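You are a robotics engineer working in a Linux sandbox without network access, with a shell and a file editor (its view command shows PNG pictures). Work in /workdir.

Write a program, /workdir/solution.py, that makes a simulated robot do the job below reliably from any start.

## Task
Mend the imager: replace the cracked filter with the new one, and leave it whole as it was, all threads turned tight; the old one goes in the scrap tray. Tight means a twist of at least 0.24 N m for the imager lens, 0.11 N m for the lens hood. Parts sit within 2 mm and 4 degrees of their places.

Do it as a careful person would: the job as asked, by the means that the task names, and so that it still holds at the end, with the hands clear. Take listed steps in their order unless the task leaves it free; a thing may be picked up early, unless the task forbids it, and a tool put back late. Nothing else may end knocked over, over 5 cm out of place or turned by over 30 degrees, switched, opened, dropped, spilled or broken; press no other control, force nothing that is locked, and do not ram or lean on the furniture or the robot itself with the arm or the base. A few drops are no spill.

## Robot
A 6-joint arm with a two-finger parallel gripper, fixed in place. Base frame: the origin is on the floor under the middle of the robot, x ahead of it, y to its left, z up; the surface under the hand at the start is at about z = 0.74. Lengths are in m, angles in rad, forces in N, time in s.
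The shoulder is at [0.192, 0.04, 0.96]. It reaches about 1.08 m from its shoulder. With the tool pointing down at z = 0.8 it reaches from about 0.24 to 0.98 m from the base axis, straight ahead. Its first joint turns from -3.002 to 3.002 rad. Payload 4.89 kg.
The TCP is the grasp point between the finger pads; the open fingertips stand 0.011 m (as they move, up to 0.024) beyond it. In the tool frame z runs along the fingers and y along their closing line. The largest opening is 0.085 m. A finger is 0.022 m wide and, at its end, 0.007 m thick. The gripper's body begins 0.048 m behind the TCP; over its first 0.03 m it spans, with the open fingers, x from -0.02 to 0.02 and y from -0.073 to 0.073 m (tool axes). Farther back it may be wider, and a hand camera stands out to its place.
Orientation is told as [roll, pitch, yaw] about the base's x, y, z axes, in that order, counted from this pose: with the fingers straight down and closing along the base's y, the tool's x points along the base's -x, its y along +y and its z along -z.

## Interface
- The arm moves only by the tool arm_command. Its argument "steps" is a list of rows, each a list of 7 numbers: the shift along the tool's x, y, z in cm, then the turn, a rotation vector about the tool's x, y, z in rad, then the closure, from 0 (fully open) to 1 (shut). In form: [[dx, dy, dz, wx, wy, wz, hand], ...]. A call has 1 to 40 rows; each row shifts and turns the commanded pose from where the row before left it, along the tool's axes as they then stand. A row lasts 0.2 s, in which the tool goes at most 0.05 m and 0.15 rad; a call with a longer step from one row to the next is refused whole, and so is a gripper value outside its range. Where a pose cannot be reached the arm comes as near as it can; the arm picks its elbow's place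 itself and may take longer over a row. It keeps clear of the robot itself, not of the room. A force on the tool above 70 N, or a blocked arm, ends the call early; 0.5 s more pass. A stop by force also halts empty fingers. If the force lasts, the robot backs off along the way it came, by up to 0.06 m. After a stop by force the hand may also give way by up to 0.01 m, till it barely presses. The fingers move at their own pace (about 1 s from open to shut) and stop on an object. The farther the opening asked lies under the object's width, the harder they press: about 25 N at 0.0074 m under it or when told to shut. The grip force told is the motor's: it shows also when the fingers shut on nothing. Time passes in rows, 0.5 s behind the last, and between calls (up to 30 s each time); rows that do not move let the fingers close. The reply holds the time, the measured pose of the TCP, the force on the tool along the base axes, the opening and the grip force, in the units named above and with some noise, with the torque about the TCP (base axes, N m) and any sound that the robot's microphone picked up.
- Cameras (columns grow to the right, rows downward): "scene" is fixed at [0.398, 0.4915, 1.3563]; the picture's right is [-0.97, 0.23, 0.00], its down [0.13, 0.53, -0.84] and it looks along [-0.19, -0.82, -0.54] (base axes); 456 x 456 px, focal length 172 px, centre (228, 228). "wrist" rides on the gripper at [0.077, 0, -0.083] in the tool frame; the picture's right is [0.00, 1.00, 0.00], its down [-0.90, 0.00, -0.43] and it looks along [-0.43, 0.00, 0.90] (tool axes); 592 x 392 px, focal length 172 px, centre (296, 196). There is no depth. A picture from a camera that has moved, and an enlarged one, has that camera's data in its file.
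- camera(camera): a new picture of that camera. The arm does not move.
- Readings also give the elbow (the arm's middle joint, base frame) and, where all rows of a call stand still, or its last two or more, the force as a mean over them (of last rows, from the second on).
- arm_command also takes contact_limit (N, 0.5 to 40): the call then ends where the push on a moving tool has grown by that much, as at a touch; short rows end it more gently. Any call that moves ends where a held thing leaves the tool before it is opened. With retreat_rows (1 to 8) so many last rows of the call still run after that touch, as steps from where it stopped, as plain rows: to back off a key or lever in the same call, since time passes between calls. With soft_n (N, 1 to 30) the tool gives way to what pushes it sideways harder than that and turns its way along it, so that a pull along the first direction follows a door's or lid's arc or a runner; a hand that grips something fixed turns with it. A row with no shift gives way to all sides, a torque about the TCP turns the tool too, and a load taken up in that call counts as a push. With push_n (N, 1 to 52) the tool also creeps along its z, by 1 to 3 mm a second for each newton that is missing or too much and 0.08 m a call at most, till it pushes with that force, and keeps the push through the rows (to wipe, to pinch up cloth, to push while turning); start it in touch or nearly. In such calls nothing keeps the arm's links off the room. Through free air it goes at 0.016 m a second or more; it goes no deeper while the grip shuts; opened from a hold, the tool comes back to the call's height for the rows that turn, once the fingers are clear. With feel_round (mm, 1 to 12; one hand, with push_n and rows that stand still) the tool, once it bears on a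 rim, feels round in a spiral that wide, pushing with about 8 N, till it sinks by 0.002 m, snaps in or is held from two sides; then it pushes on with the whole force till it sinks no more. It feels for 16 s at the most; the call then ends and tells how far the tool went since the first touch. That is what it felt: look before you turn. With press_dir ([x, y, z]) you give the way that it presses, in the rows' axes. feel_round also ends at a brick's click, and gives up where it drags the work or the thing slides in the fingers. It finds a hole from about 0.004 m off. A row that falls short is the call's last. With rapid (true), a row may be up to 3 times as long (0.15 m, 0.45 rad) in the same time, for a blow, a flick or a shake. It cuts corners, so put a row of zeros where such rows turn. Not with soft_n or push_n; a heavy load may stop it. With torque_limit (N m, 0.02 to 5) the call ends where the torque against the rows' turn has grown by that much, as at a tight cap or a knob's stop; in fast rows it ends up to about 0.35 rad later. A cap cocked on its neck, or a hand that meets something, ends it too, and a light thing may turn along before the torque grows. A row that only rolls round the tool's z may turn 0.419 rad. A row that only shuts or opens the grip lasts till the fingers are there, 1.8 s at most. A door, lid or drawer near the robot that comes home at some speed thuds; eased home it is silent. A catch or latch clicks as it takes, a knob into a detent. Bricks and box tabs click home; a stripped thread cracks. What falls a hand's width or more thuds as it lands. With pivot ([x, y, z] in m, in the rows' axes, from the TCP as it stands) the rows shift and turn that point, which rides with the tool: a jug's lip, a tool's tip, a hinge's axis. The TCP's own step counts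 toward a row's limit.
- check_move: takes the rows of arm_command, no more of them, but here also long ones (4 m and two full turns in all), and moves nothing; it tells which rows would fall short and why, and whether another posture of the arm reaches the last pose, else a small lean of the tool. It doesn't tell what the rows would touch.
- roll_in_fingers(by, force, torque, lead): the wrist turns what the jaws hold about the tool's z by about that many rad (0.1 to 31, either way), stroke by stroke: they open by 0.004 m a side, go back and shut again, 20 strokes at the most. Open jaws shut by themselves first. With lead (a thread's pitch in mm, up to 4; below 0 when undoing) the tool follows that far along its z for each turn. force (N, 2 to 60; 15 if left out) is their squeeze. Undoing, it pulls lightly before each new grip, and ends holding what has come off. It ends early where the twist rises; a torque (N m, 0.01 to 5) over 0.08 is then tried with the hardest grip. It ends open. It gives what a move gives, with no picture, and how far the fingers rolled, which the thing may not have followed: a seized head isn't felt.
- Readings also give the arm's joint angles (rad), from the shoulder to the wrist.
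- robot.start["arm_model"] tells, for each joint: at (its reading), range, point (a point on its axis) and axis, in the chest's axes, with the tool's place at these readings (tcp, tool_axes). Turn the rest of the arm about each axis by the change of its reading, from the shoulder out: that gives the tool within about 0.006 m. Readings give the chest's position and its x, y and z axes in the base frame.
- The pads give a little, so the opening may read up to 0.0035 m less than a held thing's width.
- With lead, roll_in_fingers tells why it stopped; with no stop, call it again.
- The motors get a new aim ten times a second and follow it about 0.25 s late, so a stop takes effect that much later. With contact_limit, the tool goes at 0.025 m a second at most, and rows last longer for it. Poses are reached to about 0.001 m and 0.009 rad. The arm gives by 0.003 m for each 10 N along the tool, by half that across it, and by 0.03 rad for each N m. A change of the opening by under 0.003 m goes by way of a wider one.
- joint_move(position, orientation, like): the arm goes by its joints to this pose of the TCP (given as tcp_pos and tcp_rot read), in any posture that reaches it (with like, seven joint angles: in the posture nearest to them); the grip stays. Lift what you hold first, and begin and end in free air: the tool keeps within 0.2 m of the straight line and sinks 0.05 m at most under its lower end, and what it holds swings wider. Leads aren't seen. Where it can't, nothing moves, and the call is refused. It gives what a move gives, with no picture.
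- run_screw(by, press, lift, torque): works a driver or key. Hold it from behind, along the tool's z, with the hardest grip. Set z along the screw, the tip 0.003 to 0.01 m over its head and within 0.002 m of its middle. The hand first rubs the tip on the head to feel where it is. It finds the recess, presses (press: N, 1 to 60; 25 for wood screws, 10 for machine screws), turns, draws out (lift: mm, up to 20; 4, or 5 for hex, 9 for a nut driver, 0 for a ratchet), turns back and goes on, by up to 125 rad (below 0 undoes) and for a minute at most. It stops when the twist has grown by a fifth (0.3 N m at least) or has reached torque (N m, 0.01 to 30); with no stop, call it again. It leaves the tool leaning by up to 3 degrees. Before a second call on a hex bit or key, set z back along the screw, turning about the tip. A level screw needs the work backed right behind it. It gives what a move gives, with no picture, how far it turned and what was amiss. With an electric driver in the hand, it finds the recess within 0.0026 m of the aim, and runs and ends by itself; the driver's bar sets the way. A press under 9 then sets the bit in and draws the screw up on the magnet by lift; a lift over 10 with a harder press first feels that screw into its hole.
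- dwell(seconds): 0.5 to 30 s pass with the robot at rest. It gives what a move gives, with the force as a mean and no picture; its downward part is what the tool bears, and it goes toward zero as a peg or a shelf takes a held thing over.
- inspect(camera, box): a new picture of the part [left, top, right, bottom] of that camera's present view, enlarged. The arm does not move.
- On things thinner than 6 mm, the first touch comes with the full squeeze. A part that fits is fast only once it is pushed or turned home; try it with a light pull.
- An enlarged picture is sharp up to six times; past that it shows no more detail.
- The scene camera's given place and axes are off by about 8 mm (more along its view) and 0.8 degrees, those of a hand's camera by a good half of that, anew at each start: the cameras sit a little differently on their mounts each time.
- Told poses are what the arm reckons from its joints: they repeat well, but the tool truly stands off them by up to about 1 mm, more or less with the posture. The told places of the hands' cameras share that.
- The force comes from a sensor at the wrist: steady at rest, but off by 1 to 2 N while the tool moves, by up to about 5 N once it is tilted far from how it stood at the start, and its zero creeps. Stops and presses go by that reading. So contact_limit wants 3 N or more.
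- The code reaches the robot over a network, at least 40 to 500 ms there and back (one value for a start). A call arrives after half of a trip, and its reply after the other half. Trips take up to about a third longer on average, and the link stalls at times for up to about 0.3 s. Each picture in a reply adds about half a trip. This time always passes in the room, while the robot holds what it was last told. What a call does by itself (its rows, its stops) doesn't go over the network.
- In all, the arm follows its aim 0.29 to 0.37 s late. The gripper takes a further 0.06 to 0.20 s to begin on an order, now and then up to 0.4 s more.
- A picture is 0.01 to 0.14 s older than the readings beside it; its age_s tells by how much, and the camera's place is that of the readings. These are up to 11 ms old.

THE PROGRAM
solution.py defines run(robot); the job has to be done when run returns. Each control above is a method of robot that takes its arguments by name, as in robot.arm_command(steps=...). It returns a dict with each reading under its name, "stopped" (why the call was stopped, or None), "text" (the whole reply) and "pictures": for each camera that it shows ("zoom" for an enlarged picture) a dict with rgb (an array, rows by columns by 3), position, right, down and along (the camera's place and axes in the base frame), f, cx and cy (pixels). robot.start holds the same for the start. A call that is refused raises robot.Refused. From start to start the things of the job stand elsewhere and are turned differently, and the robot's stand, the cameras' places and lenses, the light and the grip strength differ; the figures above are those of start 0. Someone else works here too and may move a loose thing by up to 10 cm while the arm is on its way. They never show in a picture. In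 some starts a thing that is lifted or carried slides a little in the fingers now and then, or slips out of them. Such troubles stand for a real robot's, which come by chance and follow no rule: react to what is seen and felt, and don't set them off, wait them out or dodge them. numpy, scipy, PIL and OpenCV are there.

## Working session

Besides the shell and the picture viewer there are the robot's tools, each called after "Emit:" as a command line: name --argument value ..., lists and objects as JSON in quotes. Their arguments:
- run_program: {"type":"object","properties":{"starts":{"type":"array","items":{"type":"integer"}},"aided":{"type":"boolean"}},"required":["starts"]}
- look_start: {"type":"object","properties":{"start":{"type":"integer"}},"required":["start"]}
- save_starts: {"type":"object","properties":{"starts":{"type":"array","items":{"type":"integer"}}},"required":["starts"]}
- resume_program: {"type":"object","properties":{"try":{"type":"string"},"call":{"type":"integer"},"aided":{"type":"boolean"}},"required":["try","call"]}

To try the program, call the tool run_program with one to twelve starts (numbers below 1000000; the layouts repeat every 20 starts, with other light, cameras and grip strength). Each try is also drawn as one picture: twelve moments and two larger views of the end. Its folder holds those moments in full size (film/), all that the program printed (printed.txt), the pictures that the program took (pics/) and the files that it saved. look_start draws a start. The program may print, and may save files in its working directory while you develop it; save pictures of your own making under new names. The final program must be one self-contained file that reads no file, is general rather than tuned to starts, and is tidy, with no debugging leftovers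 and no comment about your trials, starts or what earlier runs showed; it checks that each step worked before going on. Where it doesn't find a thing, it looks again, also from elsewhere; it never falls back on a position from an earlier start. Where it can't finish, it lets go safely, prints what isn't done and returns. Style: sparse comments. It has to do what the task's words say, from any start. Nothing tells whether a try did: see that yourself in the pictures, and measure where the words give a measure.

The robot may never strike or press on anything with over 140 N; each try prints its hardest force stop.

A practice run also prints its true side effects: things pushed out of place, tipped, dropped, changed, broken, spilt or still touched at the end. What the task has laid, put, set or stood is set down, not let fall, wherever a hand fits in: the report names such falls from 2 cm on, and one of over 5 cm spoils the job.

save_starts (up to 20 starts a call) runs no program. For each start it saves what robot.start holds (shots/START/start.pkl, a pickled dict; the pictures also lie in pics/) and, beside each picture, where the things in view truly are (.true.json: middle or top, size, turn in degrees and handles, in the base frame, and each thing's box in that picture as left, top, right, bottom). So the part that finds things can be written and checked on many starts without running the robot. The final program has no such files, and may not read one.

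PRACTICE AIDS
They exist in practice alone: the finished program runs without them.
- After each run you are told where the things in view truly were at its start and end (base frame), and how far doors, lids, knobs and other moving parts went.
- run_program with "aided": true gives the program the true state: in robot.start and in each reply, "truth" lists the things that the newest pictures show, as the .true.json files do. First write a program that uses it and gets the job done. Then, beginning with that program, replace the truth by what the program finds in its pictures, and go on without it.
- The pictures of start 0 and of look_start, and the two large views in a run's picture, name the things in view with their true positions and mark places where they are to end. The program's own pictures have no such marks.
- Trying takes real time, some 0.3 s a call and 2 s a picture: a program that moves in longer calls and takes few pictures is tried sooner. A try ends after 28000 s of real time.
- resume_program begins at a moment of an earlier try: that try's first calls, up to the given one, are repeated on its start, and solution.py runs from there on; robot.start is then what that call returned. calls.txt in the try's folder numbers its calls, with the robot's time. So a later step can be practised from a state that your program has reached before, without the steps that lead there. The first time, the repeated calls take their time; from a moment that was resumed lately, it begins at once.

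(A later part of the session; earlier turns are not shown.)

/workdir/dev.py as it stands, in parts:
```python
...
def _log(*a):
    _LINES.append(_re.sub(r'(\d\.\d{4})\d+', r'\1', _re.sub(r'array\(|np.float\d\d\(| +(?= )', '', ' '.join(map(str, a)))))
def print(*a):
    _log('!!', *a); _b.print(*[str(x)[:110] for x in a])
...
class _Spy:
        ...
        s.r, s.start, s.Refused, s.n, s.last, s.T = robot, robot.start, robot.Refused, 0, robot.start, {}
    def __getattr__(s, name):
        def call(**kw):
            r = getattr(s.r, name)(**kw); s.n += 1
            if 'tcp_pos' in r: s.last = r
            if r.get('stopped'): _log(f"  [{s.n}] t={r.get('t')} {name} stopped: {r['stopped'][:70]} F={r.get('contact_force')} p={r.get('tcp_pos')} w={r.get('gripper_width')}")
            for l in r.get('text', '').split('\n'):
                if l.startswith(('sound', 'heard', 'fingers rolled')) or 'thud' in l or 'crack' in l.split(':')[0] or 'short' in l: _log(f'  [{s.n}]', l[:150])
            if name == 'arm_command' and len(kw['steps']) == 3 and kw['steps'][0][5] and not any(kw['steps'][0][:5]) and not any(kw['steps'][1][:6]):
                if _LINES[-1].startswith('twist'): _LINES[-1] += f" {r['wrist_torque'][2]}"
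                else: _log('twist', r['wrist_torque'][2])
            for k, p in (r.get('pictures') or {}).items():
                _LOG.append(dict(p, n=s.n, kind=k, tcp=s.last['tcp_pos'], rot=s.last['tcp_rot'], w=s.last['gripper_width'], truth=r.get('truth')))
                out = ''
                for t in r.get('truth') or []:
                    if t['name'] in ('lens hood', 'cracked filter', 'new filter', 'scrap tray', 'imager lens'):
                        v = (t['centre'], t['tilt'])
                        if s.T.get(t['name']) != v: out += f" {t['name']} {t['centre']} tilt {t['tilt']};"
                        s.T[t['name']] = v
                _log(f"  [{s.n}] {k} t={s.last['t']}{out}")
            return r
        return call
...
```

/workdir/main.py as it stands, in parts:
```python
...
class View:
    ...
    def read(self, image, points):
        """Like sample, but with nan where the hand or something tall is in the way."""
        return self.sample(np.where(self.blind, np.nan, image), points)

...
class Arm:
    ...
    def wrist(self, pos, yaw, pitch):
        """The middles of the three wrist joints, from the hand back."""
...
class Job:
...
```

View /workdir/runs/037_start504/film.png

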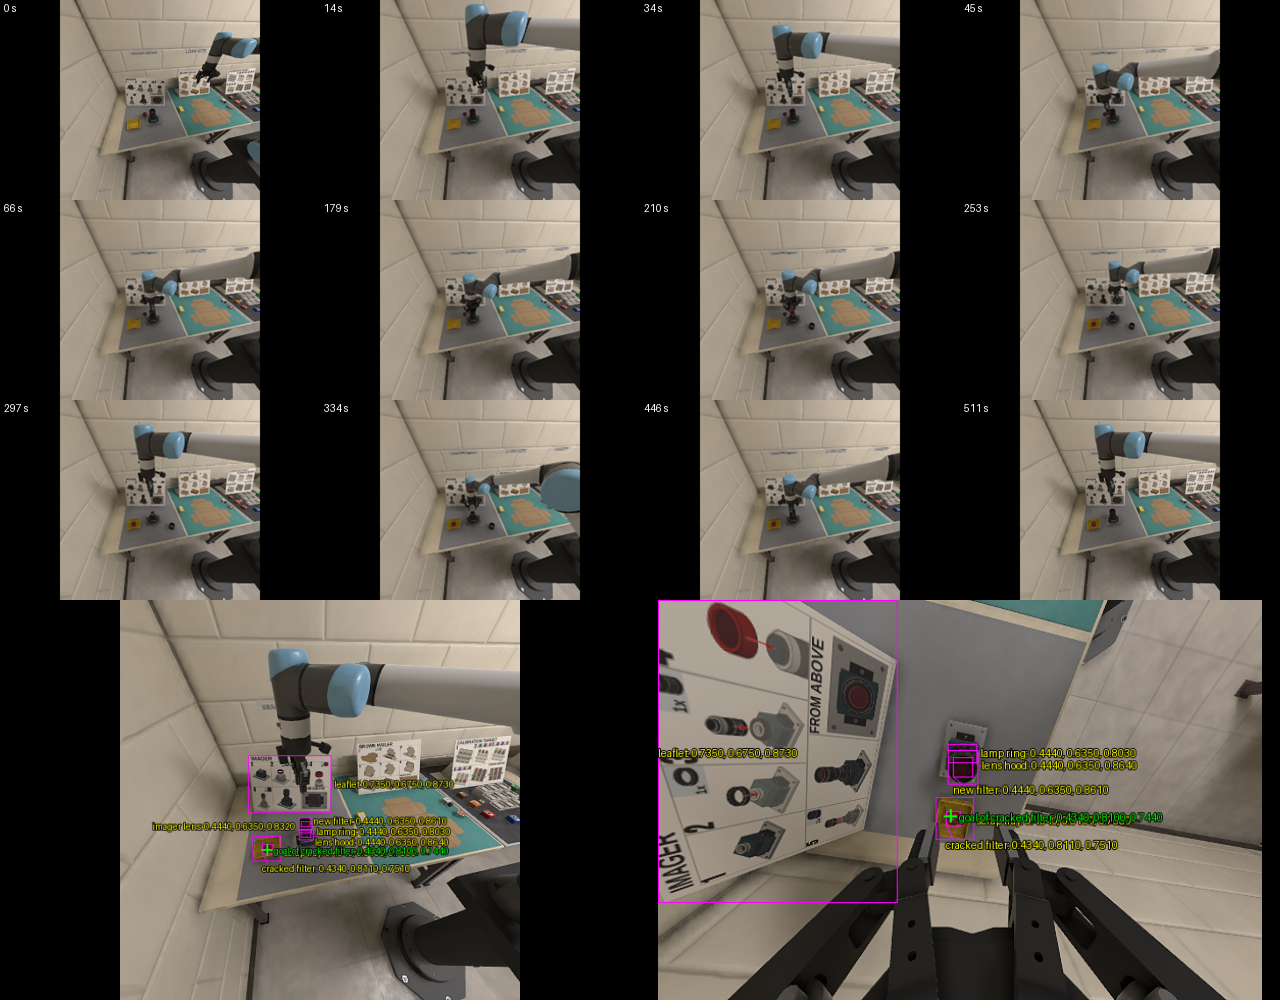

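Emit:
run_program --starts '[620,621,622,625,627,628,630,634,636,638]'

```text
start 620: the program ran to its end; ended at 480 s after 198 calls; force stops 0; side effects: none; picture: runs/038_start620/film.png
truly, at the start (base frame, m): new filter middle [0.237, -0.527, 0.747], turned 93.0 degrees; lamp ring middle [0.485, -0.544, 0.803], turned 180.0 degrees; imager lens middle [0.485, -0.544, 0.832], turned 180.0 degrees; lens hood middle [0.485, -0.544, 0.864], turned 180.0 degrees; cracked filter middle [0.485, -0.544, 0.861], turned 180.0 degrees; scrap tray inside top [0.66, -0.534, 0.744], turned 0.0 degrees; brown mailer left back ear middle [0.03, -0.563, 0.741], turned to 0.0 degrees (shut 90.0, open 0.0); brown mailer left wall top middle [0.065, -0.488, 0.741], turned to -0.0 degrees (shut 90.0, open 0.0); brown mailer left outer wall middle [0.037, -0.488, 0.741], turned to -0.0 degrees (shut 90.0, open 0.0); brown mailer left inner wall middle [0.093, -0.488, 0.741], turned to 0.0 degrees (shut 90.0, open 0.0); brown mailer left lid wing middle [0.022, -0.642, 0.741], turned to 0.0 degrees (shut 90.0, open 0.0); loan battery middle [0.183, -0.614, 0.753], turned -92.0 degrees; brown mailer left front ear middle [0.03, -0.413, 0.741], turned to -0.0 degrees (shut 90.0, open 0.0); brown mailer back wall middle [-0.085, -0.565, 0.741], turned to -0.0 degrees (shut 90.0, open 0.0); brown mailer middle [-0.085, -0.488, 0.741], turned 180.0 degrees; brown mailer lid middle [-0.085, -0.641, 0.741], turned to -0.0 degrees (shut 90.0, open 0.0)
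truly, at the end (base frame, m): new filter middle [0.485, -0.544, 0.861], turned 104.0 degrees; lamp ring middle [0.485, -0.544, 0.803], turned 180.0 degrees; imager lens middle [0.485, -0.544, 0.832], turned 180.0 degrees; lens hood middle [0.485, -0.544, 0.864], turned -173.0 degrees; cracked filter middle [0.662, -0.535, 0.751], turned -176.0 degrees; scrap tray inside top [0.66, -0.534, 0.744], turned 0.0 degrees; scrap tray middle [0.66, -0.534, 0.753], turned -180.0 degrees; leaflet middle [0.56, -0.872, 0.873], turned -165.0 degrees
truly, parts that move: brown mailer left back ear turns from 90 (shut) to 0 (open) degrees: 0 at the start, 0 to 0 on the way, 0 at the end; brown mailer left wall top turns from 90 (shut) to 0 (open) degrees: -0 at the start, -0 to -0 on the way, -0 at the end; brown mailer left outer wall turns from 90 (shut) to 0 (open) degrees: -0 at the start, -0 to -0 on the way, -0 at the end; brown mailer left inner wall turns from 90 (shut) to 0 (open) degrees: 0 at the start, 0 to 0 on the way, 0 at the end; brown mailer left lid wing turns from 90 (shut) to 0 (open) degrees: 0 at the start, 0 to 0 on the way, 0 at the end; brown mailer left front ear turns from 90 (shut) to 0 (open) degrees: -0 at the start, -0 to -0 on the way, -0 at the end; brown mailer back wall turns from 90 (shut) to 0 (open) degrees: -0 at the start, -0 to -0 on the way, -0 at the end; brown mailer lid turns from 90 (shut) to 0 (open) degrees: -0 at the start, -0 to -0 on the way, -0 at the end
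Trouble while trying to seat the new filter: the new filter is not in the fingers

start 621: the program ran to its end; ended at 432 s after 170 calls; force stops 0; side effects: none; picture: runs/038_start621/film.png
truly, at the start (base frame, m): new filter middle [0.351, 0.449, 0.747], turned -72.0 degrees; lamp ring middle [0.444, 0.635, 0.803], turned -90.0 degrees; imager lens middle [0.444, 0.635, 0.832], turned -90.0 degrees; lens hood middle [0.444, 0.635, 0.864], turned -90.0 degrees; cracked filter middle [0.444, 0.635, 0.861], turned -90.0 degrees; scrap tray inside top [0.434, 0.81, 0.744], turned 90.0 degrees; loan battery middle [0.514, 0.333, 0.753], turned -2.0 degrees; brown mailer left inner wall middle [0.388, 0.243, 0.741], turned to 0.0 degrees (shut 90.0, open 0.0); brown mailer left wall top middle [0.388, 0.215, 0.741], turned to -0.0 degrees (shut 90.0, open 0.0); brown mailer left outer wall middle [0.388, 0.187, 0.741], turned to -0.0 degrees (shut 90.0, open 0.0); brown mailer left back ear middle [0.463, 0.18, 0.741], turned to 0.0 degrees (shut 90.0, open 0.0); brown mailer left front ear middle [0.313, 0.18, 0.741], turned to -0.0 degrees (shut 90.0, open 0.0); brown mailer left lid wing middle [0.542, 0.172, 0.741], turned to 0.0 degrees (shut 90.0, open 0.0)
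truly, at the end (base frame, m): new filter middle [0.444, 0.635, 0.861], turned -75.0 degrees; lamp ring middle [0.444, 0.635, 0.803], turned -90.0 degrees; imager lens middle [0.444, 0.635, 0.832], turned -90.0 degrees; lens hood middle [0.444, 0.635, 0.864], turned -13.0 degrees; cracked filter middle [0.435, 0.811, 0.751], turned -90.0 degrees; scrap tray inside top [0.434, 0.81, 0.744], turned 90.0 degrees; scrap tray middle [0.434, 0.81, 0.753], turned -90.0 degrees; leaflet middle [0.745, 0.77, 0.873], turned -75.0 degrees
truly, parts that move: brown mailer left inner wall turns from 90 (shut) to 0 (open) degrees: 0 at the start, 0 to 0 on the way, 0 at the end; brown mailer left wall top turns from 90 (shut) to 0 (open) degrees: -0 at the start, -0 to -0 on the way, -0 at the end; brown mailer left outer wall turns from 90 (shut) to 0 (open) degrees: -0 at the start, -0 to -0 on the way, -0 at the end; brown mailer left back ear turns from 90 (shut) to 0 (open) degrees: 0 at the start, 0 to 0 on the way, 0 at the end; brown mailer left front ear turns from 90 (shut) to 0 (open) degrees: -0 at the start, -0 to -0 on the way, -0 at the end; brown mailer left lid wing turns from 90 (shut) to 0 (open) degrees: 0 at the start, 0 to 0 on the way, 0 at the end; brown mailer front wall turns from 90 (shut) to 0 (open) degrees: 0 at the start, 0 to 0 on the way, 0 at the end; brown mailer back wall turns from 90 (shut) to 0 (open) degrees: -0 at the start, -0 to -0 on the way, -0 at the end

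start 622: the program ran to its end; ended at 476 s after 173 calls; force stops 0; side effects: none; picture: runs/038_start622/film.png
truly, at the start (base frame, m): new filter middle [0.49, 0.501, 0.747], turned -60.0 degrees; lamp ring middle [0.394, 0.635, 0.803], turned -90.0 degrees; imager lens middle [0.394, 0.635, 0.832], turned -90.0 degrees; lens hood middle [0.394, 0.635, 0.864], turned -90.0 degrees; cracked filter middle [0.394, 0.635, 0.861], turned -90.0 degrees; scrap tray inside top [0.384, 0.81, 0.744], turned 90.0 degrees; loan battery middle [0.464, 0.333, 0.753], turned -2.0 degrees; brown mailer left inner wall middle [0.338, 0.243, 0.741], turned to 0.0 degrees (shut 90.0, open 0.0); brown mailer left wall top middle [0.338, 0.215, 0.741], turned to -0.0 degrees (shut 90.0, open 0.0); brown mailer left outer wall middle [0.338, 0.187, 0.741], turned to -0.0 degrees (shut 90.0, open 0.0); brown mailer left back ear middle [0.413, 0.18, 0.741], turned to 0.0 degrees (shut 90.0, open 0.0); brown mailer left front ear middle [0.263, 0.18, 0.741], turned to -0.0 degrees (shut 90.0, open 0.0); leaflet middle [0.677, 0.645, 0.873], turned -89.0 degrees
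truly, at the end (base frame, m): new filter middle [0.394, 0.635, 0.861], turned -63.0 degrees; lamp ring middle [0.394, 0.635, 0.803], turned -90.0 degrees; imager lens middle [0.394, 0.635, 0.832], turned -90.0 degrees; lens hood middle [0.394, 0.635, 0.864], turned 29.0 degrees; cracked filter middle [0.384, 0.811, 0.751], turned -107.0 degrees; scrap tray inside top [0.384, 0.81, 0.744], turned 90.0 degrees; scrap tray middle [0.384, 0.81, 0.753], turned -90.0 degrees; leaflet middle [0.677, 0.645, 0.873], turned -89.0 degrees
truly, parts that move: brown mailer left inner wall turns from 90 (shut) to 0 (open) degrees: 0 at the start, 0 to 0 on the way, 0 at the end; brown mailer left wall top turns from 90 (shut) to 0 (open) degrees: -0 at the start, -0 to -0 on the way, -0 at the end; brown mailer left outer wall turns from 90 (shut) to 0 (open) degrees: -0 at the start, -0 to -0 on the way, -0 at the end; brown mailer left back ear turns from 90 (shut) to 0 (open) degrees: 0 at the start, 0 to 0 on the way, 0 at the end; brown mailer left front ear turns from 90 (shut) to 0 (open) degrees: -0 at the start, -0 to -0 on the way, -0 at the end; brown mailer left lid wing turns from 90 (shut) to 0 (open) degrees: 0 at the start, 0 to 0 on the way, 0 at the end; brown mailer front wall turns from 90 (shut) to 0 (open) degrees: 0 at the start, 0 to 0 on the way, 0 at the end; brown mailer lid turns from 90 (shut) to 0 (open) degrees: -0 at the start, -0 to -0 on the way, -0 at the end

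start 625: the program ran to its end; ended at 461 s after 181 calls; force stops 0; side effects: none; picture: runs/038_start625/film.png
truly, at the start (base frame, m): new filter middle [0.343, 0.37, 0.747], turned -79.0 degrees; lamp ring middle [0.494, 0.585, 0.803], turned -90.0 degrees; imager lens middle [0.494, 0.585, 0.832], turned -90.0 degrees; lens hood middle [0.494, 0.585, 0.864], turned -90.0 degrees; cracked filter middle [0.494, 0.585, 0.861], turned -90.0 degrees; scrap tray inside top [0.484, 0.76, 0.744], turned 90.0 degrees; loan battery middle [0.564, 0.283, 0.753], turned -2.0 degrees; brown mailer left back ear middle [0.513, 0.13, 0.741], turned to 0.0 degrees (shut 90.0, open 0.0); brown mailer left inner wall middle [0.438, 0.193, 0.741], turned to 0.0 degrees (shut 90.0, open 0.0); brown mailer left wall top middle [0.438, 0.165, 0.741], turned to -0.0 degrees (shut 90.0, open 0.0); brown mailer left lid wing middle [0.592, 0.122, 0.741], turned to 0.0 degrees (shut 90.0, open 0.0); brown mailer left outer wall middle [0.438, 0.137, 0.741], turned to -0.0 degrees (shut 90.0, open 0.0); brown mailer left front ear middle [0.363, 0.13, 0.741], turned to -0.0 degrees (shut 90.0, open 0.0); brown mailer back wall middle [0.515, 0.015, 0.741], turned to -0.0 degrees (shut 90.0, open 0.0); brown mailer lid middle [0.591, 0.015, 0.741], turned to -0.0 degrees (shut 90.0, open 0.0); brown mailer middle [0.438, 0.015, 0.741], turned -90.0 degrees
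truly, at the end (base frame, m): new filter middle [0.494, 0.585, 0.861], turned -77.0 degrees; lamp ring middle [0.494, 0.585, 0.803], turned -90.0 degrees; imager lens middle [0.494, 0.585, 0.832], turned -90.0 degrees; lens hood middle [0.494, 0.585, 0.864], turned 7.0 degrees; cracked filter middle [0.484, 0.761, 0.751], turned -90.0 degrees; scrap tray inside top [0.484, 0.76, 0.744], turned 90.0 degrees; leaflet middle [0.719, 0.564, 0.873], turned -76.0 degrees; scrap tray middle [0.484, 0.76, 0.753], turned -90.0 degrees
truly, parts that move: brown mailer left back ear turns from 90 (shut) to 0 (open) degrees: 0 at the start, 0 to 0 on the way, 0 at the end; brown mailer left inner wall turns from 90 (shut) to 0 (open) degrees: 0 at the start, 0 to 0 on the way, 0 at the end; brown mailer left wall top turns from 90 (shut) to 0 (open) degrees: -0 at the start, -0 to -0 on the way, -0 at the end; brown mailer left lid wing turns from 90 (shut) to 0 (open) degrees: 0 at the start, 0 to 0 on the way, 0 at the end; brown mailer left outer wall turns from 90 (shut) to 0 (open) degrees: -0 at the start, -0 to -0 on the way, -0 at the end; brown mailer left front ear turns from 90 (shut) to 0 (open) degrees: -0 at the start, -0 to -0 on the way, -0 at the end; brown mailer back wall turns from 90 (shut) to 0 (open) degrees: -0 at the start, -0 to -0 on the way, -0 at the end; brown mailer lid turns from 90 (shut) to 0 (open) degrees: -0 at the start, -0 to -0 on the way, -0 at the end

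start 627: the program ran to its end; ended at 651 s after 227 calls; force stops 0; side effects: none; picture: runs/038_start627/film.png
truly, at the start (base frame, m): new filter middle [0.468, 0.472, 0.747], turned -17.0 degrees; lamp ring middle [0.394, 0.635, 0.803], turned -90.0 degrees; imager lens middle [0.394, 0.635, 0.832], turned -90.0 degrees; lens hood middle [0.394, 0.635, 0.864], turned -90.0 degrees; cracked filter middle [0.394, 0.635, 0.861], turned -90.0 degrees; scrap tray inside top [0.384, 0.81, 0.744], turned 90.0 degrees; loan battery middle [0.464, 0.333, 0.753], turned -2.0 degrees; brown mailer left inner wall middle [0.338, 0.243, 0.741], turned to 0.0 degrees (shut 90.0, open 0.0); brown mailer left wall top middle [0.338, 0.215, 0.741], turned to -0.0 degrees (shut 90.0, open 0.0); brown mailer left outer wall middle [0.338, 0.187, 0.741], turned to -0.0 degrees (shut 90.0, open 0.0); brown mailer left back ear middle [0.413, 0.181, 0.741], turned to 0.0 degrees (shut 90.0, open 0.0); brown mailer left front ear middle [0.263, 0.181, 0.741], turned to -0.0 degrees (shut 90.0, open 0.0); brown mailer left lid wing middle [0.492, 0.172, 0.741], turned to 0.0 degrees (shut 90.0, open 0.0)
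truly, at the end (base frame, m): new filter middle [0.394, 0.635, 0.861], turned -19.0 degrees; lamp ring middle [0.394, 0.635, 0.803], turned -90.0 degrees; imager lens middle [0.394, 0.635, 0.832], turned -90.0 degrees; lens hood middle [0.394, 0.635, 0.864], turned 129.0 degrees; cracked filter middle [0.384, 0.811, 0.751], turned -116.0 degrees; scrap tray inside top [0.384, 0.81, 0.744], turned 90.0 degrees; scrap tray middle [0.384, 0.81, 0.753], turned -90.0 degrees; leaflet middle [0.705, 0.702, 0.873], turned -90.0 degrees
truly, parts that move: brown mailer left inner wall turns from 90 (shut) to 0 (open) degrees: 0 at the start, 0 to 0 on the way, 0 at the end; brown mailer left wall top turns from 90 (shut) to 0 (open) degrees: -0 at the start, -0 to -0 on the way, -0 at the end; brown mailer left outer wall turns from 90 (shut) to 0 (open) degrees: -0 at the start, -0 to -0 on the way, -0 at the end; brown mailer left back ear turns from 90 (shut) to 0 (open) degrees: 0 at the start, 0 to 0 on the way, 0 at the end; brown mailer left front ear turns from 90 (shut) to 0 (open) degrees: -0 at the start, -0 to -0 on the way, -0 at the end; brown mailer left lid wing turns from 90 (shut) to 0 (open) degrees: 0 at the start, 0 to 0 on the way, 0 at the end; brown mailer front wall turns from 90 (shut) to 0 (open) degrees: 0 at the start, 0 to 0 on the way, 0 at the end; brown mailer back wall turns from 90 (shut) to 0 (open) degrees: -0 at the start, -0 to -0 on the way, -0 at the end
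Trouble while trying to screw the hood on: the hood is slack just short of its stop, and is to be set on anew

start 628: the program ran to its end; ended at 1052 s after 255 calls; force stops 0; side effects: none; picture: runs/038_start628/film.png
truly, at the start (base frame, m): new filter middle [0.338, 0.392, 0.747], turned -92.0 degrees; lamp ring middle [0.444, 0.585, 0.803], turned -90.0 degrees; imager lens middle [0.444, 0.585, 0.832], turned -90.0 degrees; lens hood middle [0.444, 0.585, 0.864], turned -90.0 degrees; cracked filter middle [0.444, 0.585, 0.861], turned -90.0 degrees; scrap tray inside top [0.434, 0.76, 0.744], turned 90.0 degrees; loan battery middle [0.514, 0.283, 0.753], turned -2.0 degrees; brown mailer left inner wall middle [0.388, 0.193, 0.741], turned to 0.0 degrees (shut 90.0, open 0.0); brown mailer left wall top middle [0.388, 0.165, 0.741], turned to -0.0 degrees (shut 90.0, open 0.0); brown mailer left outer wall middle [0.388, 0.137, 0.741], turned to -0.0 degrees (shut 90.0, open 0.0); brown mailer left back ear middle [0.463, 0.13, 0.741], turned to 0.0 degrees (shut 90.0, open 0.0); brown mailer left front ear middle [0.313, 0.13, 0.741], turned to -0.0 degrees (shut 90.0, open 0.0); brown mailer left lid wing middle [0.542, 0.122, 0.741], turned to 0.0 degrees (shut 90.0, open 0.0)
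truly, at the end (base frame, m): new filter middle [0.444, 0.585, 0.861], turned -69.0 degrees; lamp ring middle [0.444, 0.585, 0.803], turned -90.0 degrees; imager lens middle [0.444, 0.585, 0.832], turned -64.0 degrees; lens hood middle [0.444, 0.585, 0.864], turned -170.0 degrees; cracked filter middle [0.434, 0.761, 0.751], turned -90.0 degrees; scrap tray inside top [0.434, 0.76, 0.744], turned 90.0 degrees; scrap tray middle [0.434, 0.76, 0.753], turned -90.0 degrees; leaflet middle [0.76, 0.632, 0.873], turned -79.0 degrees
truly, parts that move: brown mailer left inner wall turns from 90 (shut) to 0 (open) degrees: 0 at the start, 0 to 0 on the way, 0 at the end; brown mailer left wall top turns from 90 (shut) to 0 (open) degrees: -0 at the start, -0 to -0 on the way, -0 at the end; brown mailer left outer wall turns from 90 (shut) to 0 (open) degrees: -0 at the start, -0 to -0 on the way, -0 at the end; brown mailer left back ear turns from 90 (shut) to 0 (open) degrees: 0 at the start, 0 to 0 on the way, 0 at the end; brown mailer left front ear turns from 90 (shut) to 0 (open) degrees: -0 at the start, -0 to -0 on the way, -0 at the end; brown mailer left lid wing turns from 90 (shut) to 0 (open) degrees: 0 at the start, 0 to 0 on the way, 0 at the end; brown mailer front wall turns from 90 (shut) to 0 (open) degrees: 0 at the start, 0 to 0 on the way, 0 at the end; brown mailer back wall turns from 90 (shut) to 0 (open) degrees: -0 at the start, -0 to -0 on the way, -0 at the end
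Trouble while trying to screw the hood on: the arm fell short of its aim
Trouble while trying to screw the hood on: the hood is slack just short of its stop, and is to be set on anew

start 630: the program ran to its end; ended at 449 s after 178 calls; force stops 0; side effects: none; picture: runs/038_start630/film.png
truly, at the start (base frame, m): new filter middle [0.405, -0.418, 0.747], turned 3.0 degrees; lamp ring middle [0.535, -0.494, 0.803], turned 180.0 degrees; imager lens middle [0.535, -0.494, 0.832], turned 180.0 degrees; lens hood middle [0.535, -0.494, 0.864], turned 180.0 degrees; cracked filter middle [0.535, -0.494, 0.861], turned 180.0 degrees; scrap tray inside top [0.71, -0.484, 0.744], turned 0.0 degrees
truly, at the end (base frame, m): new filter middle [0.535, -0.494, 0.861], turned 3.0 degrees; lamp ring middle [0.535, -0.494, 0.803], turned 180.0 degrees; imager lens middle [0.535, -0.494, 0.832], turned 180.0 degrees; lens hood middle [0.535, -0.494, 0.864], turned -170.0 degrees; cracked filter middle [0.711, -0.484, 0.751], turned -168.0 degrees; scrap tray inside top [0.71, -0.484, 0.744], turned 0.0 degrees; scrap tray middle [0.71, -0.484, 0.753], turned -180.0 degrees; leaflet middle [0.568, -0.791, 0.873], turned 172.0 degrees
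truly, parts that move: brown mailer left inner wall turns from 90 (shut) to 0 (open) degrees: 0 at the start, 0 to 0 on the way, 0 at the end; brown mailer left back ear turns from 90 (shut) to 0 (open) degrees: 0 at the start, 0 to 0 on the way, 0 at the end; brown mailer left lid wing turns from 90 (shut) to 0 (open) degrees: 0 at the start, 0 to 0 on the way, 0 at the end; brown mailer left outer wall turns from 90 (shut) to 0 (open) degrees: -0 at the start, -0 to -0 on the way, -0 at the end; brown mailer left front ear turns from 90 (shut) to 0 (open) degrees: -0 at the start, -0 to -0 on the way, -0 at the end; brown mailer lid turns from 90 (shut) to 0 (open) degrees: -0 at the start, -0 to -0 on the way, -0 at the end; brown mailer back wall turns from 90 (shut) to 0 (open) degrees: -0 at the start, -0 to -0 on the way, -0 at the end; brown mailer front wall turns from 90 (shut) to 0 (open) degrees: 0 at the start, 0 to 0 on the way, 0 at the end

start 634: the program ran to its end; ended at 499 s after 187 calls; force stops 0; side effects: none; picture: runs/038_start634/film.png
truly, at the start (base frame, m): new filter middle [0.457, 0.494, 0.747], turned -180.0 degrees; lamp ring middle [0.394, 0.635, 0.803], turned -90.0 degrees; imager lens middle [0.394, 0.635, 0.832], turned -90.0 degrees; lens hood middle [0.394, 0.635, 0.864], turned -90.0 degrees; cracked filter middle [0.394, 0.635, 0.861], turned -90.0 degrees; scrap tray inside top [0.384, 0.81, 0.744], turned 90.0 degrees; brown mailer left inner wall middle [0.338, 0.243, 0.741], turned to 0.0 degrees (shut 90.0, open 0.0); loan battery middle [0.464, 0.333, 0.753], turned -2.0 degrees; brown mailer left wall top middle [0.338, 0.215, 0.741], turned to -0.0 degrees (shut 90.0, open 0.0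); brown mailer left outer wall middle [0.338, 0.187, 0.741], turned to -0.0 degrees (shut 90.0, open 0.0); brown mailer left front ear middle [0.263, 0.18, 0.741], turned to -0.0 degrees (shut 90.0, open 0.0); brown mailer left back ear middle [0.413, 0.18, 0.741], turned to 0.0 degrees (shut 90.0, open 0.0); brown mailer left lid wing middle [0.492, 0.172, 0.741], turned to 0.0 degrees (shut 90.0, open 0.0)
truly, at the end (base frame, m): new filter middle [0.394, 0.635, 0.861], turned -159.0 degrees; lamp ring middle [0.394, 0.635, 0.803], turned -90.0 degrees; imager lens middle [0.394, 0.635, 0.832], turned -90.0 degrees; lens hood middle [0.394, 0.635, 0.864], turned 28.0 degrees; cracked filter middle [0.385, 0.811, 0.751], turned -116.0 degrees; scrap tray inside top [0.384, 0.81, 0.744], turned 90.0 degrees; scrap tray middle [0.384, 0.81, 0.753], turned -90.0 degrees; leaflet middle [0.692, 0.755, 0.873], turned -70.0 degrees
truly, parts that move: brown mailer left inner wall turns from 90 (shut) to 0 (open) degrees: 0 at the start, 0 to 0 on the way, 0 at the end; brown mailer left wall top turns from 90 (shut) to 0 (open) degrees: -0 at the start, -0 to -0 on the way, -0 at the end; brown mailer left outer wall turns from 90 (shut) to 0 (open) degrees: -0 at the start, -0 to -0 on the way, -0 at the end; brown mailer left front ear turns from 90 (shut) to 0 (open) degrees: -0 at the start, -0 to -0 on the way, -0 at the end; brown mailer left back ear turns from 90 (shut) to 0 (open) degrees: 0 at the start, 0 to 0 on the way, 0 at the end; brown mailer left lid wing turns from 90 (shut) to 0 (open) degrees: 0 at the start, 0 to 0 on the way, 0 at the end; brown mailer front wall turns from 90 (shut) to 0 (open) degrees: 0 at the start, 0 to 0 on the way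, 0 at the end; brown mailer back wall turns from 90 (shut) to 0 (open) degrees: -0 at the start, -0 to -0 on the way, -0 at the end
Trouble while trying to seat the new filter: stopped in row 1: the held thing left the tool; the commanded pose is now the measured one

start 636: the program ran to its end; ended at 435 s after 165 calls; force stops 0; side effects: none; picture: runs/038_start636/film.png
truly, at the start (base frame, m): new filter middle [0.411, 0.533, 0.747], turned -100.0 degrees; lamp ring middle [0.444, 0.685, 0.803], turned -90.0 degrees; imager lens middle [0.444, 0.685, 0.832], turned -90.0 degrees; lens hood middle [0.444, 0.685, 0.864], turned -90.0 degrees; cracked filter middle [0.444, 0.685, 0.861], turned -90.0 degrees; scrap tray inside top [0.434, 0.86, 0.744], turned 90.0 degrees; brown mailer left lid wing middle [0.542, 0.222, 0.741], turned to 0.0 degrees (shut 90.0, open 0.0); brown mailer left back ear middle [0.463, 0.23, 0.741], turned to 0.0 degrees (shut 90.0, open 0.0); brown mailer lid middle [0.541, 0.115, 0.741], turned to -0.0 degrees (shut 90.0, open 0.0); brown mailer tuck flap middle [0.614, 0.115, 0.741], turned to -0.0 degrees (shut 90.0, open 0.0); brown mailer back wall middle [0.465, 0.115, 0.741], turned to -0.0 degrees (shut 90.0, open 0.0); loan battery middle [0.514, 0.383, 0.753], turned -2.0 degrees; leaflet middle [0.803, 0.115, 0.873], turned -90.0 degrees; brown mailer left outer wall middle [0.388, 0.237, 0.741], turned to -0.0 degrees (shut 90.0, open 0.0); brown mailer left wall top middle [0.388, 0.265, 0.741], turned to -0.0 degrees (shut 90.0, open 0.0); brown mailer left inner wall middle [0.388, 0.293, 0.741], turned to 0.0 degrees (shut 90.0, open 0.0)
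truly, at the end (base frame, m): new filter middle [0.444, 0.685, 0.861], turned -106.0 degrees; lamp ring middle [0.444, 0.685, 0.803], turned -90.0 degrees; imager lens middle [0.444, 0.685, 0.832], turned -90.0 degrees; lens hood middle [0.444, 0.685, 0.864], turned -11.0 degrees; cracked filter middle [0.434, 0.862, 0.751], turned 116.0 degrees; scrap tray inside top [0.434, 0.86, 0.744], turned 90.0 degrees; leaflet middle [0.695, 0.725, 0.873], turned -96.0 degrees; scrap tray middle [0.434, 0.86, 0.753], turned -90.0 degrees
truly, parts that move: brown mailer left lid wing turns from 90 (shut) to 0 (open) degrees: 0 at the start, 0 to 0 on the way, 0 at the end; brown mailer left back ear turns from 90 (shut) to 0 (open) degrees: 0 at the start, 0 to 0 on the way, 0 at the end; brown mailer lid turns from 90 (shut) to 0 (open) degrees: -0 at the start, -0 to -0 on the way, -0 at the end; brown mailer tuck flap turns from 90 (shut) to 0 (open) degrees: -0 at the start, -0 to -0 on the way, -0 at the end; brown mailer back wall turns from 90 (shut) to 0 (open) degrees: -0 at the start, -0 to -0 on the way, -0 at the end; brown mailer left outer wall turns from 90 (shut) to 0 (open) degrees: -0 at the start, -0 to -0 on the way, -0 at the end; brown mailer left wall top turns from 90 (shut) to 0 (open) degrees: -0 at the start, -0 to -0 on the way, -0 at the end; brown mailer left inner wall turns from 90 (shut) to 0 (open) degrees: 0 at the start, 0 to 0 on the way, 0 at the end

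start 638: the program ran to its end; ended at 455 s after 173 calls; force stops 0; side effects: none; picture: runs/038_start638/film.png
truly, at the start (base frame, m): new filter middle [0.306, 0.53, 0.747], turned 93.0 degrees; lamp ring middle [0.394, 0.635, 0.803], turned -90.0 degrees; imager lens middle [0.394, 0.635, 0.832], turned -90.0 degrees; lens hood middle [0.394, 0.635, 0.864], turned -90.0 degrees; cracked filter middle [0.394, 0.635, 0.861], turned -90.0 degrees; scrap tray inside top [0.384, 0.81, 0.744], turned 90.0 degrees; loan battery middle [0.464, 0.333, 0.753], turned -2.0 degrees; brown mailer left inner wall middle [0.338, 0.243, 0.741], turned to 0.0 degrees (shut 90.0, open 0.0); brown mailer left wall top middle [0.338, 0.215, 0.741], turned to -0.0 degrees (shut 90.0, open 0.0); brown mailer left back ear middle [0.413, 0.18, 0.741], turned to 0.0 degrees (shut 90.0, open 0.0); brown mailer left outer wall middle [0.338, 0.187, 0.741], turned to -0.0 degrees (shut 90.0, open 0.0); brown mailer left lid wing middle [0.492, 0.172, 0.741], turned to 0.0 degrees (shut 90.0, open 0.0); brown mailer left front ear middle [0.263, 0.18, 0.741], turned to -0.0 degrees (shut 90.0, open 0.0); brown mailer back wall middle [0.415, 0.065, 0.741], turned to -0.0 degrees (shut 90.0, open 0.0); brown mailer lid middle [0.491, 0.065, 0.741], turned to -0.0 degrees (shut 90.0, open 0.0); brown mailer middle [0.338, 0.065, 0.741], turned -90.0 degrees
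truly, at the end (base frame, m): new filter middle [0.394, 0.635, 0.861], turned 97.0 degrees; lamp ring middle [0.394, 0.635, 0.803], turned -90.0 degrees; imager lens middle [0.394, 0.635, 0.832], turned -90.0 degrees; lens hood middle [0.394, 0.635, 0.864], turned 12.0 degrees; cracked filter middle [0.384, 0.811, 0.751], turned -108.0 degrees; scrap tray inside top [0.384, 0.81, 0.744], turned 90.0 degrees; leaflet middle [0.655, 0.712, 0.873], turned -98.0 degrees; scrap tray middle [0.384, 0.81, 0.753], turned -90.0 degrees
truly, parts that move: brown mailer left inner wall turns from 90 (shut) to 0 (open) degrees: 0 at the start, 0 to 0 on the way, 0 at the end; brown mailer left wall top turns from 90 (shut) to 0 (open) degrees: -0 at the start, -0 to -0 on the way, -0 at the end; brown mailer left back ear turns from 90 (shut) to 0 (open) degrees: 0 at the start, 0 to 0 on the way, 0 at the end; brown mailer left outer wall turns from 90 (shut) to 0 (open) degrees: -0 at the start, -0 to -0 on the way, -0 at the end; brown mailer left lid wing turns from 90 (shut) to 0 (open) degrees: 0 at the start, 0 to 0 on the way, 0 at the end; brown mailer left front ear turns from 90 (shut) to 0 (open) degrees: -0 at the start, -0 to -0 on the way, -0 at the end; brown mailer back wall turns from 90 (shut) to 0 (open) degrees: -0 at the start, -0 to -0 on the way, -0 at the end; brown mailer lid turns from 90 (shut) to 0 (open) degrees: -0 at the start, -0 to -0 on the way, -0 at the end
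```

```bash
cd /workdir && cat runs/038_start628/printed.txt; awk '{printf "%s:%s:%s  ", $1,$2,$4} NR%6==0{print ""}' runs/038_start628/calls.txt | sed -n '20,50p'; ls runs/038_start628/pics | tail -40 | tr '\n' ' '
```

```text
Trouble while trying to screw the hood on: the arm fell short of its aim
Trouble while trying to screw the hood on: the hood is slack just short of its stop, and is to be set on anew
115:264.1:arm_command  116:264.3:inspect  117:265.9:arm_command  118:266.9:arm_command  119:267.0:inspect  120:268.3:arm_command  
121:269.4:arm_command  122:271.1:arm_command  123:275.9:arm_command  124:276.1:inspect  125:279.4:arm_command  126:280.9:arm_command  
127:283.1:arm_command  128:284.8:arm_command  129:286.5:arm_command  130:286.7:inspect  131:288.9:arm_command  132:289.0:inspect  
133:290.6:arm_command  134:292.4:arm_command  135:292.5:inspect  136:311.3:arm_command  137:311.5:inspect  138:313.7:arm_command  
139:315.3:arm_command  140:316.2:arm_command  141:317.6:arm_command  142:318.9:arm_command  143:321.3:arm_command  144:322.6:arm_command  
145:323.7:arm_command  146:325.3:arm_command  147:325.5:inspect  148:328.5:arm_command  149:402.4:roll_in_fingers  150:469.4:roll_in_fingers  
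151:529.3:roll_in_fingers  152:530.3:arm_command  153:532.5:arm_command  154:533.5:arm_command  155:535.2:arm_command  156:535.4:inspect  
157:538.0:arm_command  158:538.1:inspect  159:539.6:arm_command  160:543.0:arm_command  161:543.1:inspect  162:548.8:arm_command  
163:549.0:inspect  164:550.7:arm_command  165:552.3:arm_command  166:553.3:arm_command  167:623.7:roll_in_fingers  168:691.6:roll_in_fingers  
169:742.8:roll_in_fingers  170:744.1:arm_command  171:746.5:arm_command  172:747.9:arm_command  173:749.4:arm_command  174:750.8:arm_command  
175:752.1:arm_command  176:753.5:arm_command  177:754.8:arm_command  178:756.2:arm_command  179:757.5:arm_command  180:758.9:arm_command  
181:760.2:arm_command  182:761.6:arm_command  183:763.0:arm_command  184:764.3:arm_command  185:765.7:arm_command  186:767.0:arm_command  
187:768.4:arm_command  188:769.7:arm_command  189:771.1:arm_command  190:772.4:arm_command  191:774.8:arm_command  192:776.0:arm_command  
193:777.0:arm_command  194:778.0:arm_command  195:778.1:inspect  196:781.6:arm_command  197:849.1:roll_in_fingers  198:882.4:roll_in_fingers  
199:883.4:arm_command  200:885.5:arm_command  201:886.6:arm_command  202:889.0:arm_command  203:889.2:inspect  204:891.8:arm_command  
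205:892.0:inspect  206:893.5:arm_command  207:896.7:arm_command  208:896.9:inspect  209:912.6:arm_command  210:912.8:inspect  
211:914.4:arm_command  212:915.9:arm_command  213:916.9:arm_command  214:994.8:roll_in_fingers  215:996.0:arm_command  216:999.1:arm_command  
217:1000.5:arm_command  218:1002.0:arm_command  219:1003.4:arm_command  220:1004.7:arm_command  221:1006.1:arm_command  222:1007.5:arm_command  
223:1008.8:arm_command  224:1010.2:arm_command  225:1011.5:arm_command  226:1012.9:arm_command  227:1014.2:arm_command  228:1015.6:arm_command  
229:1016.9:arm_command  230:1018.3:arm_command  231:1019.6:arm_command  232:1021.0:arm_command  233:1022.3:arm_command  234:1023.7:arm_command  
235:1025.0:arm_command  236:1026.4:arm_command  237:1027.8:arm_command  238:1029.1:arm_command  239:1030.5:arm_command  240:1031.8:arm_command  
241:1033.2:arm_command  242:1034.5:arm_command  243:1035.9:arm_command  244:1037.2:arm_command  245:1038.6:arm_command  246:1040.0:arm_command  
247:1041.3:arm_command  248:1042.7:arm_command  249:1044.0:arm_command  250:1045.2:arm_command  251:1046.1:arm_command  252:1047.5:arm_command  
253:1049.4:arm_command  254:1050.3:arm_command  255:1052.1:arm_command  129_zoom.json 129_zoom.png 131_zoom.json 131_zoom.png 134_zoom.json 134_zoom.png 136_zoom.json 136_zoom.png 140_zoom.json 140_zoom.png 145_zoom.json 145_zoom.png 152_zoom.json 152_zoom.png 154_zoom.json 154_zoom.png 157_zoom.json 157_zoom.png 160_zoom.json 160_zoom.png 170_zoom.json 170_zoom.png 183_zoom.json 183_zoom.png 185_zoom.json 185_zoom.png 188_zoom.json 188_zoom.png 190_zoom.json 190_zoom.png 225_zoom.json 225_zoom.png 234_zoom.json 234_zoom.png 236_zoom.json 236_zoom.png 240_zoom.json 240_zoom.png 242_zoom.json 242_zoom.png 
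```

```bash
cd /workdir && cat devhold_base.py; echo ------; cat devhold.py; echo -----; cat t_g.py
```

```text
class Probe:
    def __init__(s, robot):
        s.robot, s.arm = robot, Arm(robot)
        s.axis = np.append(s.arm.pos[:2], 0.74)
        s.job = Job.__new__(Job)
        s.job.robot, s.job.arm = robot, s.arm

    def regrip(s, turn=0.0, z=0.116):
        arm, grip = s.arm, s.axis + (z + FINGERTIP) * UP
        arm.open_to(0.066)
        arm.go(arm.pos, arm.heading(grip) + turn, 0)
        arm.go(grip, contact_limit=8)
        arm.command([np.zeros(6)] * 3)
        s.rest = arm.now["wrist_torque"][2]
        arm.open_to(0.038)

    def turn(s, step, count, limit=0.3, label=""):
        arm, out, y0 = s.arm, [], s.arm.angles[0]
        for _ in range(count):
            arm.command([[0, 0, 0, 0, 0, step], np.zeros(6), np.zeros(6)])
            t = arm.now["wrist_torque"][2] - s.rest
            out.append(f"{100 * t:.0f}")
            if abs(t) > limit and t * step > 0:
                break
        print(label, "turn", step, f"by {1000 * (y0 - arm.angles[0]):.0f}:", " ".join(out), "F", arm.now["contact_force"], "T", arm.now["wrist_torque"])

    def shift(s, x, y, z):
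        s.arm.command([[x / 10, y / 10, z / 10, 0, 0, 0], np.zeros(6), np.zeros(6)])



    def classify(s, label):
        s.regrip(1.0)
        s.turn(0.018, 60, label=label)
        s.turn(-0.025, 16, label=label)


------

def run(robot):
    p = Probe(robot)
    p.regrip(-0.5)
    p.turn(-0.012, 70, label="undo")
    p.turn(0.012, 80, label="redo")
    p.arm.open_to(0.066)
-----
import glob,re,os,pickle,numpy as np
def nums(l): return [float(x) for x in re.findall(r'(?<![a-z\d])-?\d+\.?\d*(?:e-?\d+)?',l)]
rows=[]
for d in sorted(glob.glob('runs/0*')):
    if not os.path.exists(d+'/log.txt'): continue
    L=open(d+'/log.txt').read().split('\n')
    tw=[i for i,l in enumerate(L) if l.startswith('twist')]
    if not tw: continue
    i=tw[-1]; t=nums(L[i])
    low=[l for l in L[:i] if l.startswith('lower')][-1]
    sl=[l for l in L[:i] if l.startswith('see_load')][-1]
    k=max(j for j,l in enumerate(L[:i]) if l.startswith('lower'))
    stops=[l for l in L[k-6:k] if 'stopped' in l]
    F=re.search(r'F=\[(.*?)\]',stops[-1]).group(1) if stops else ''
    rolled=[nums(l)[-1] for l in L[k:i] if 'fingers rolled' in l]
    nlow=sum(abs(x)<0.09 for x in t); nhi=sum(0.13<x<0.27 for x in t)
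    s=''.join('.' if abs(x)<0.09 else '+' if x<0.13 else 'o' if x<0.27 else '#' for x in t)
    n=nums(sl)
    rows.append((nlow>2,f"{d[5:]:14} low{nums(low)[0]*1e3:5.1f} F={F:18} x{n[0]*1e3:5.1f} y{n[1]*1e3:5.1f} z{n[2]*1e3:6.1f} tilt{np.degrees(n[3]):5.1f} rolled {sum(rolled):.2f} {s}"))
for c,r in sorted(rows): print(r)
```

```bash
cd /workdir && python - <<'E'
import cv2,numpy as np,json
ims=[]
for n in (145,152,154,157,160,170,183,185,188,190,225,234,236,240,242):
    im=cv2.imread(f'runs/038_start628/pics/{n}_zoom.png').astype(np.float32); im=(255*(im/255)**0.65).astype(np.uint8)
    im=cv2.resize(im,(400,265),interpolation=cv2.INTER_AREA); cv2.putText(im,str(n),(5,20),0,0.6,(0,255,0),2); ims.append(im)
while len(ims)%4: ims.append(ims[0]*0)
cv2.imwrite('v/a.png',np.vstack([np.hstack(ims[i:i+4]) for i in range(0,len(ims),4)]))
E
cat runs/038_start628/pics/160_zoom.json; python - <<'E'
import json,glob
f=glob.glob('/workdir/shots/*/pics/*wrist.true.json')[0]
print(open(f).read()[:900])
E
```

```text
{"position": [0.5155, 0.598, 0.966], "right": [0.1736, -0.9848, -0.0008], "down": [-0.8979, -0.1586, 0.4105], "along": [-0.4044, -0.0704, -0.9119], "f": 474.8, "cx": 300.1, "cy": 39.1, "age_s": 0.042}{"time_s": 0.0, "things": [{"name": "new filter", "centre": [0.413, 0.515, 0.747], "size": [0.04, 0.04, 0.014], "yaw": -130.0, "tilt": 0, "foot_top_z": [0.74, 0.754], "box": [411, 74, 436, 98]}, {"name": "lamp ring", "centre": [0.444, 0.685, 0.803], "size": [0.058, 0.058, 0.01], "yaw": -90.0, "tilt": 0, "foot_top_z": [0.798, 0.808], "box": [510, 83, 551, 120]}, {"name": "imager lens", "centre": [0.444, 0.685, 0.832], "size": [0.041, 0.041, 0.056], "yaw": -90.0, "tilt": 0, "foot_top_z": [0.804, 0.86], "box": [521, 87, 561, 115]}, {"name": "lens hood", "centre": [0.444, 0.685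, 0.864], "size": [0.05, 0.05, 0.036], "yaw": -90.0, "tilt": 0, "foot_top_z": [0.846, 0.882], "box": [546, 80, 592, 118]}, {"name": "cracked filter", "centre": [0.444, 0.685, 0.861], "size": [0.04, 0.04, 0.014], "yaw": -90.0, "tilt": 0, "foot_top_z": [0.854, 0.868], "box": [580, 89, 592, 112]}, {"name": "scrap tray ins
```

View /workdir/v/a.png

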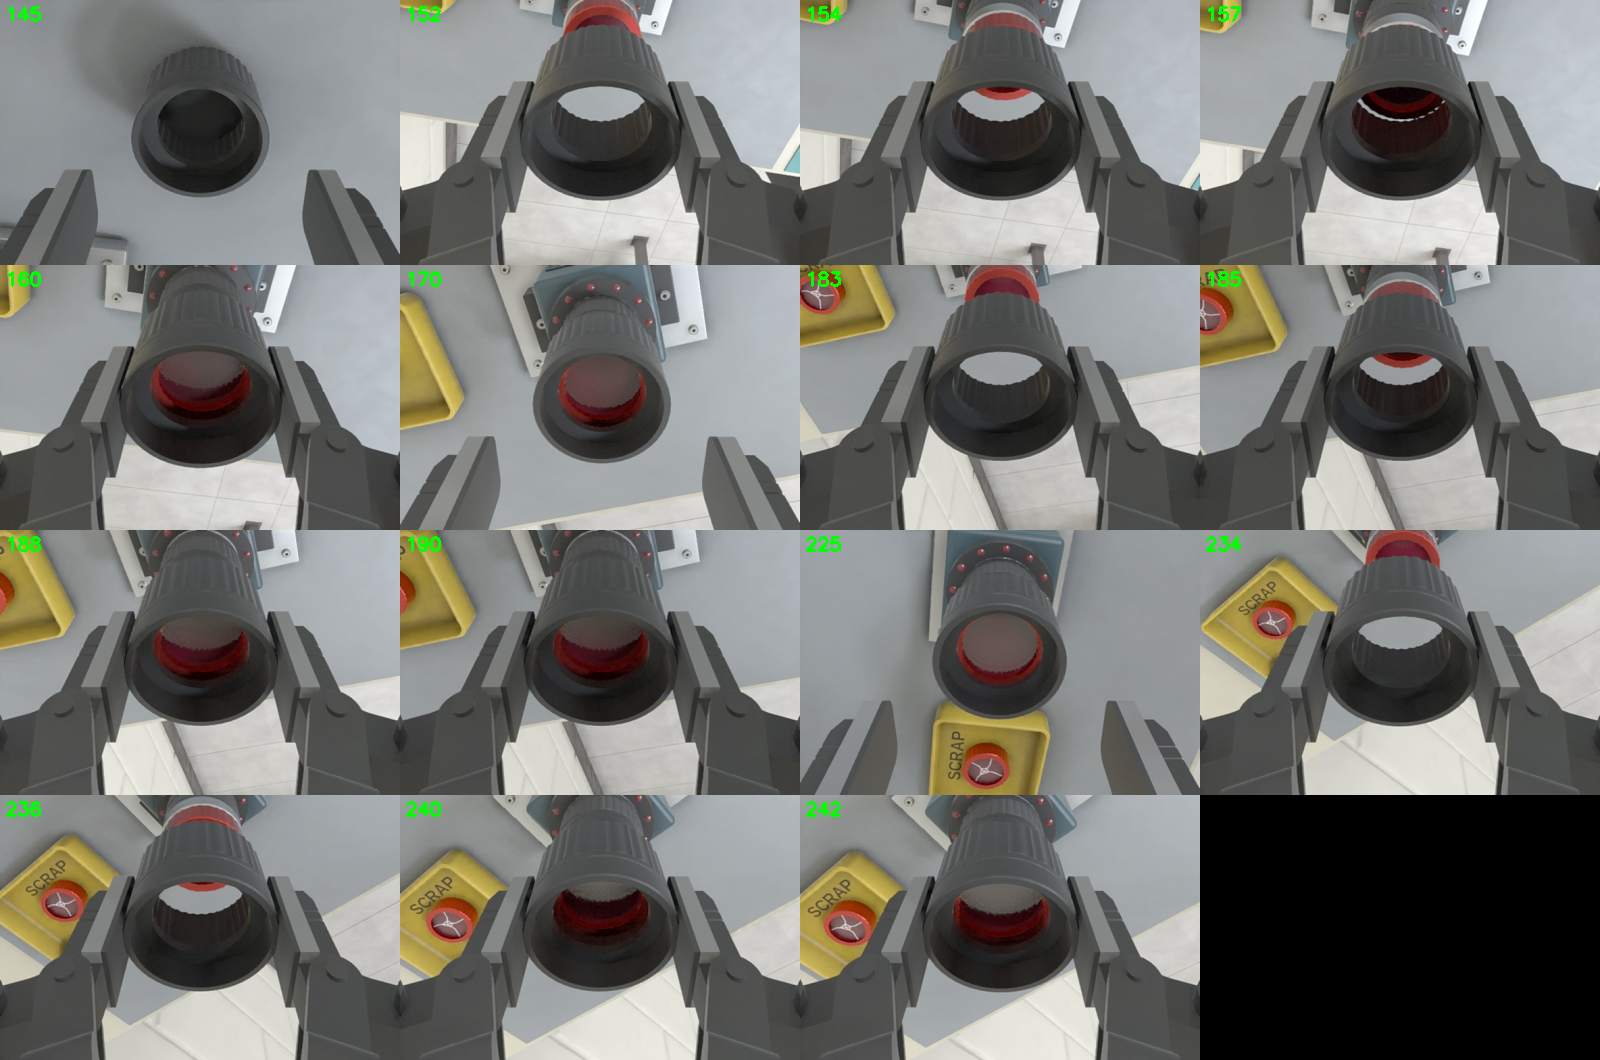

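```bash
cd /workdir && python - <<'E'
s=open('dev.py').read()
s=s.replace("v = (t['centre'], t['tilt'])","v = (t['centre'], t['tilt'], t['yaw'])").replace("""tilt {t['tilt']};\"""","""tilt {t['tilt']} yaw {t['yaw']};\"""")
s=s.replace("            if r.get('stopped'): _log(","            if name == 'arm_command' and getattr(s, 'verbose', 0): _log(f\"  [{s.n}] t={r.get('t')} cmd {len(kw['steps'])} rows {np.sum(kw['steps'], 0)[:6]} p={r['tcp_pos']} rot={r['tcp_rot']} F={r['contact_force']} T={r['wrist_torque']} w={r['gripper_width']}\")\n            if r.get('stopped'): _log(")
s=s.replace("    def __getattr__(s, name):","    verbose = 0\n    def __getattr__(s, name):")
s+='''
_screw = Job.screw_the_hood_on
def screw_the_hood_on(s):
    s.robot.verbose = VERBOSE
    return _screw(s)
Job.screw_the_hood_on = screw_the_hood_on
VERBOSE = 1
'''
open('dev.py','w').write(s)
E
cat main.py dev.py > solution.py; python -c "import solution"
```

```text
(no output)
```

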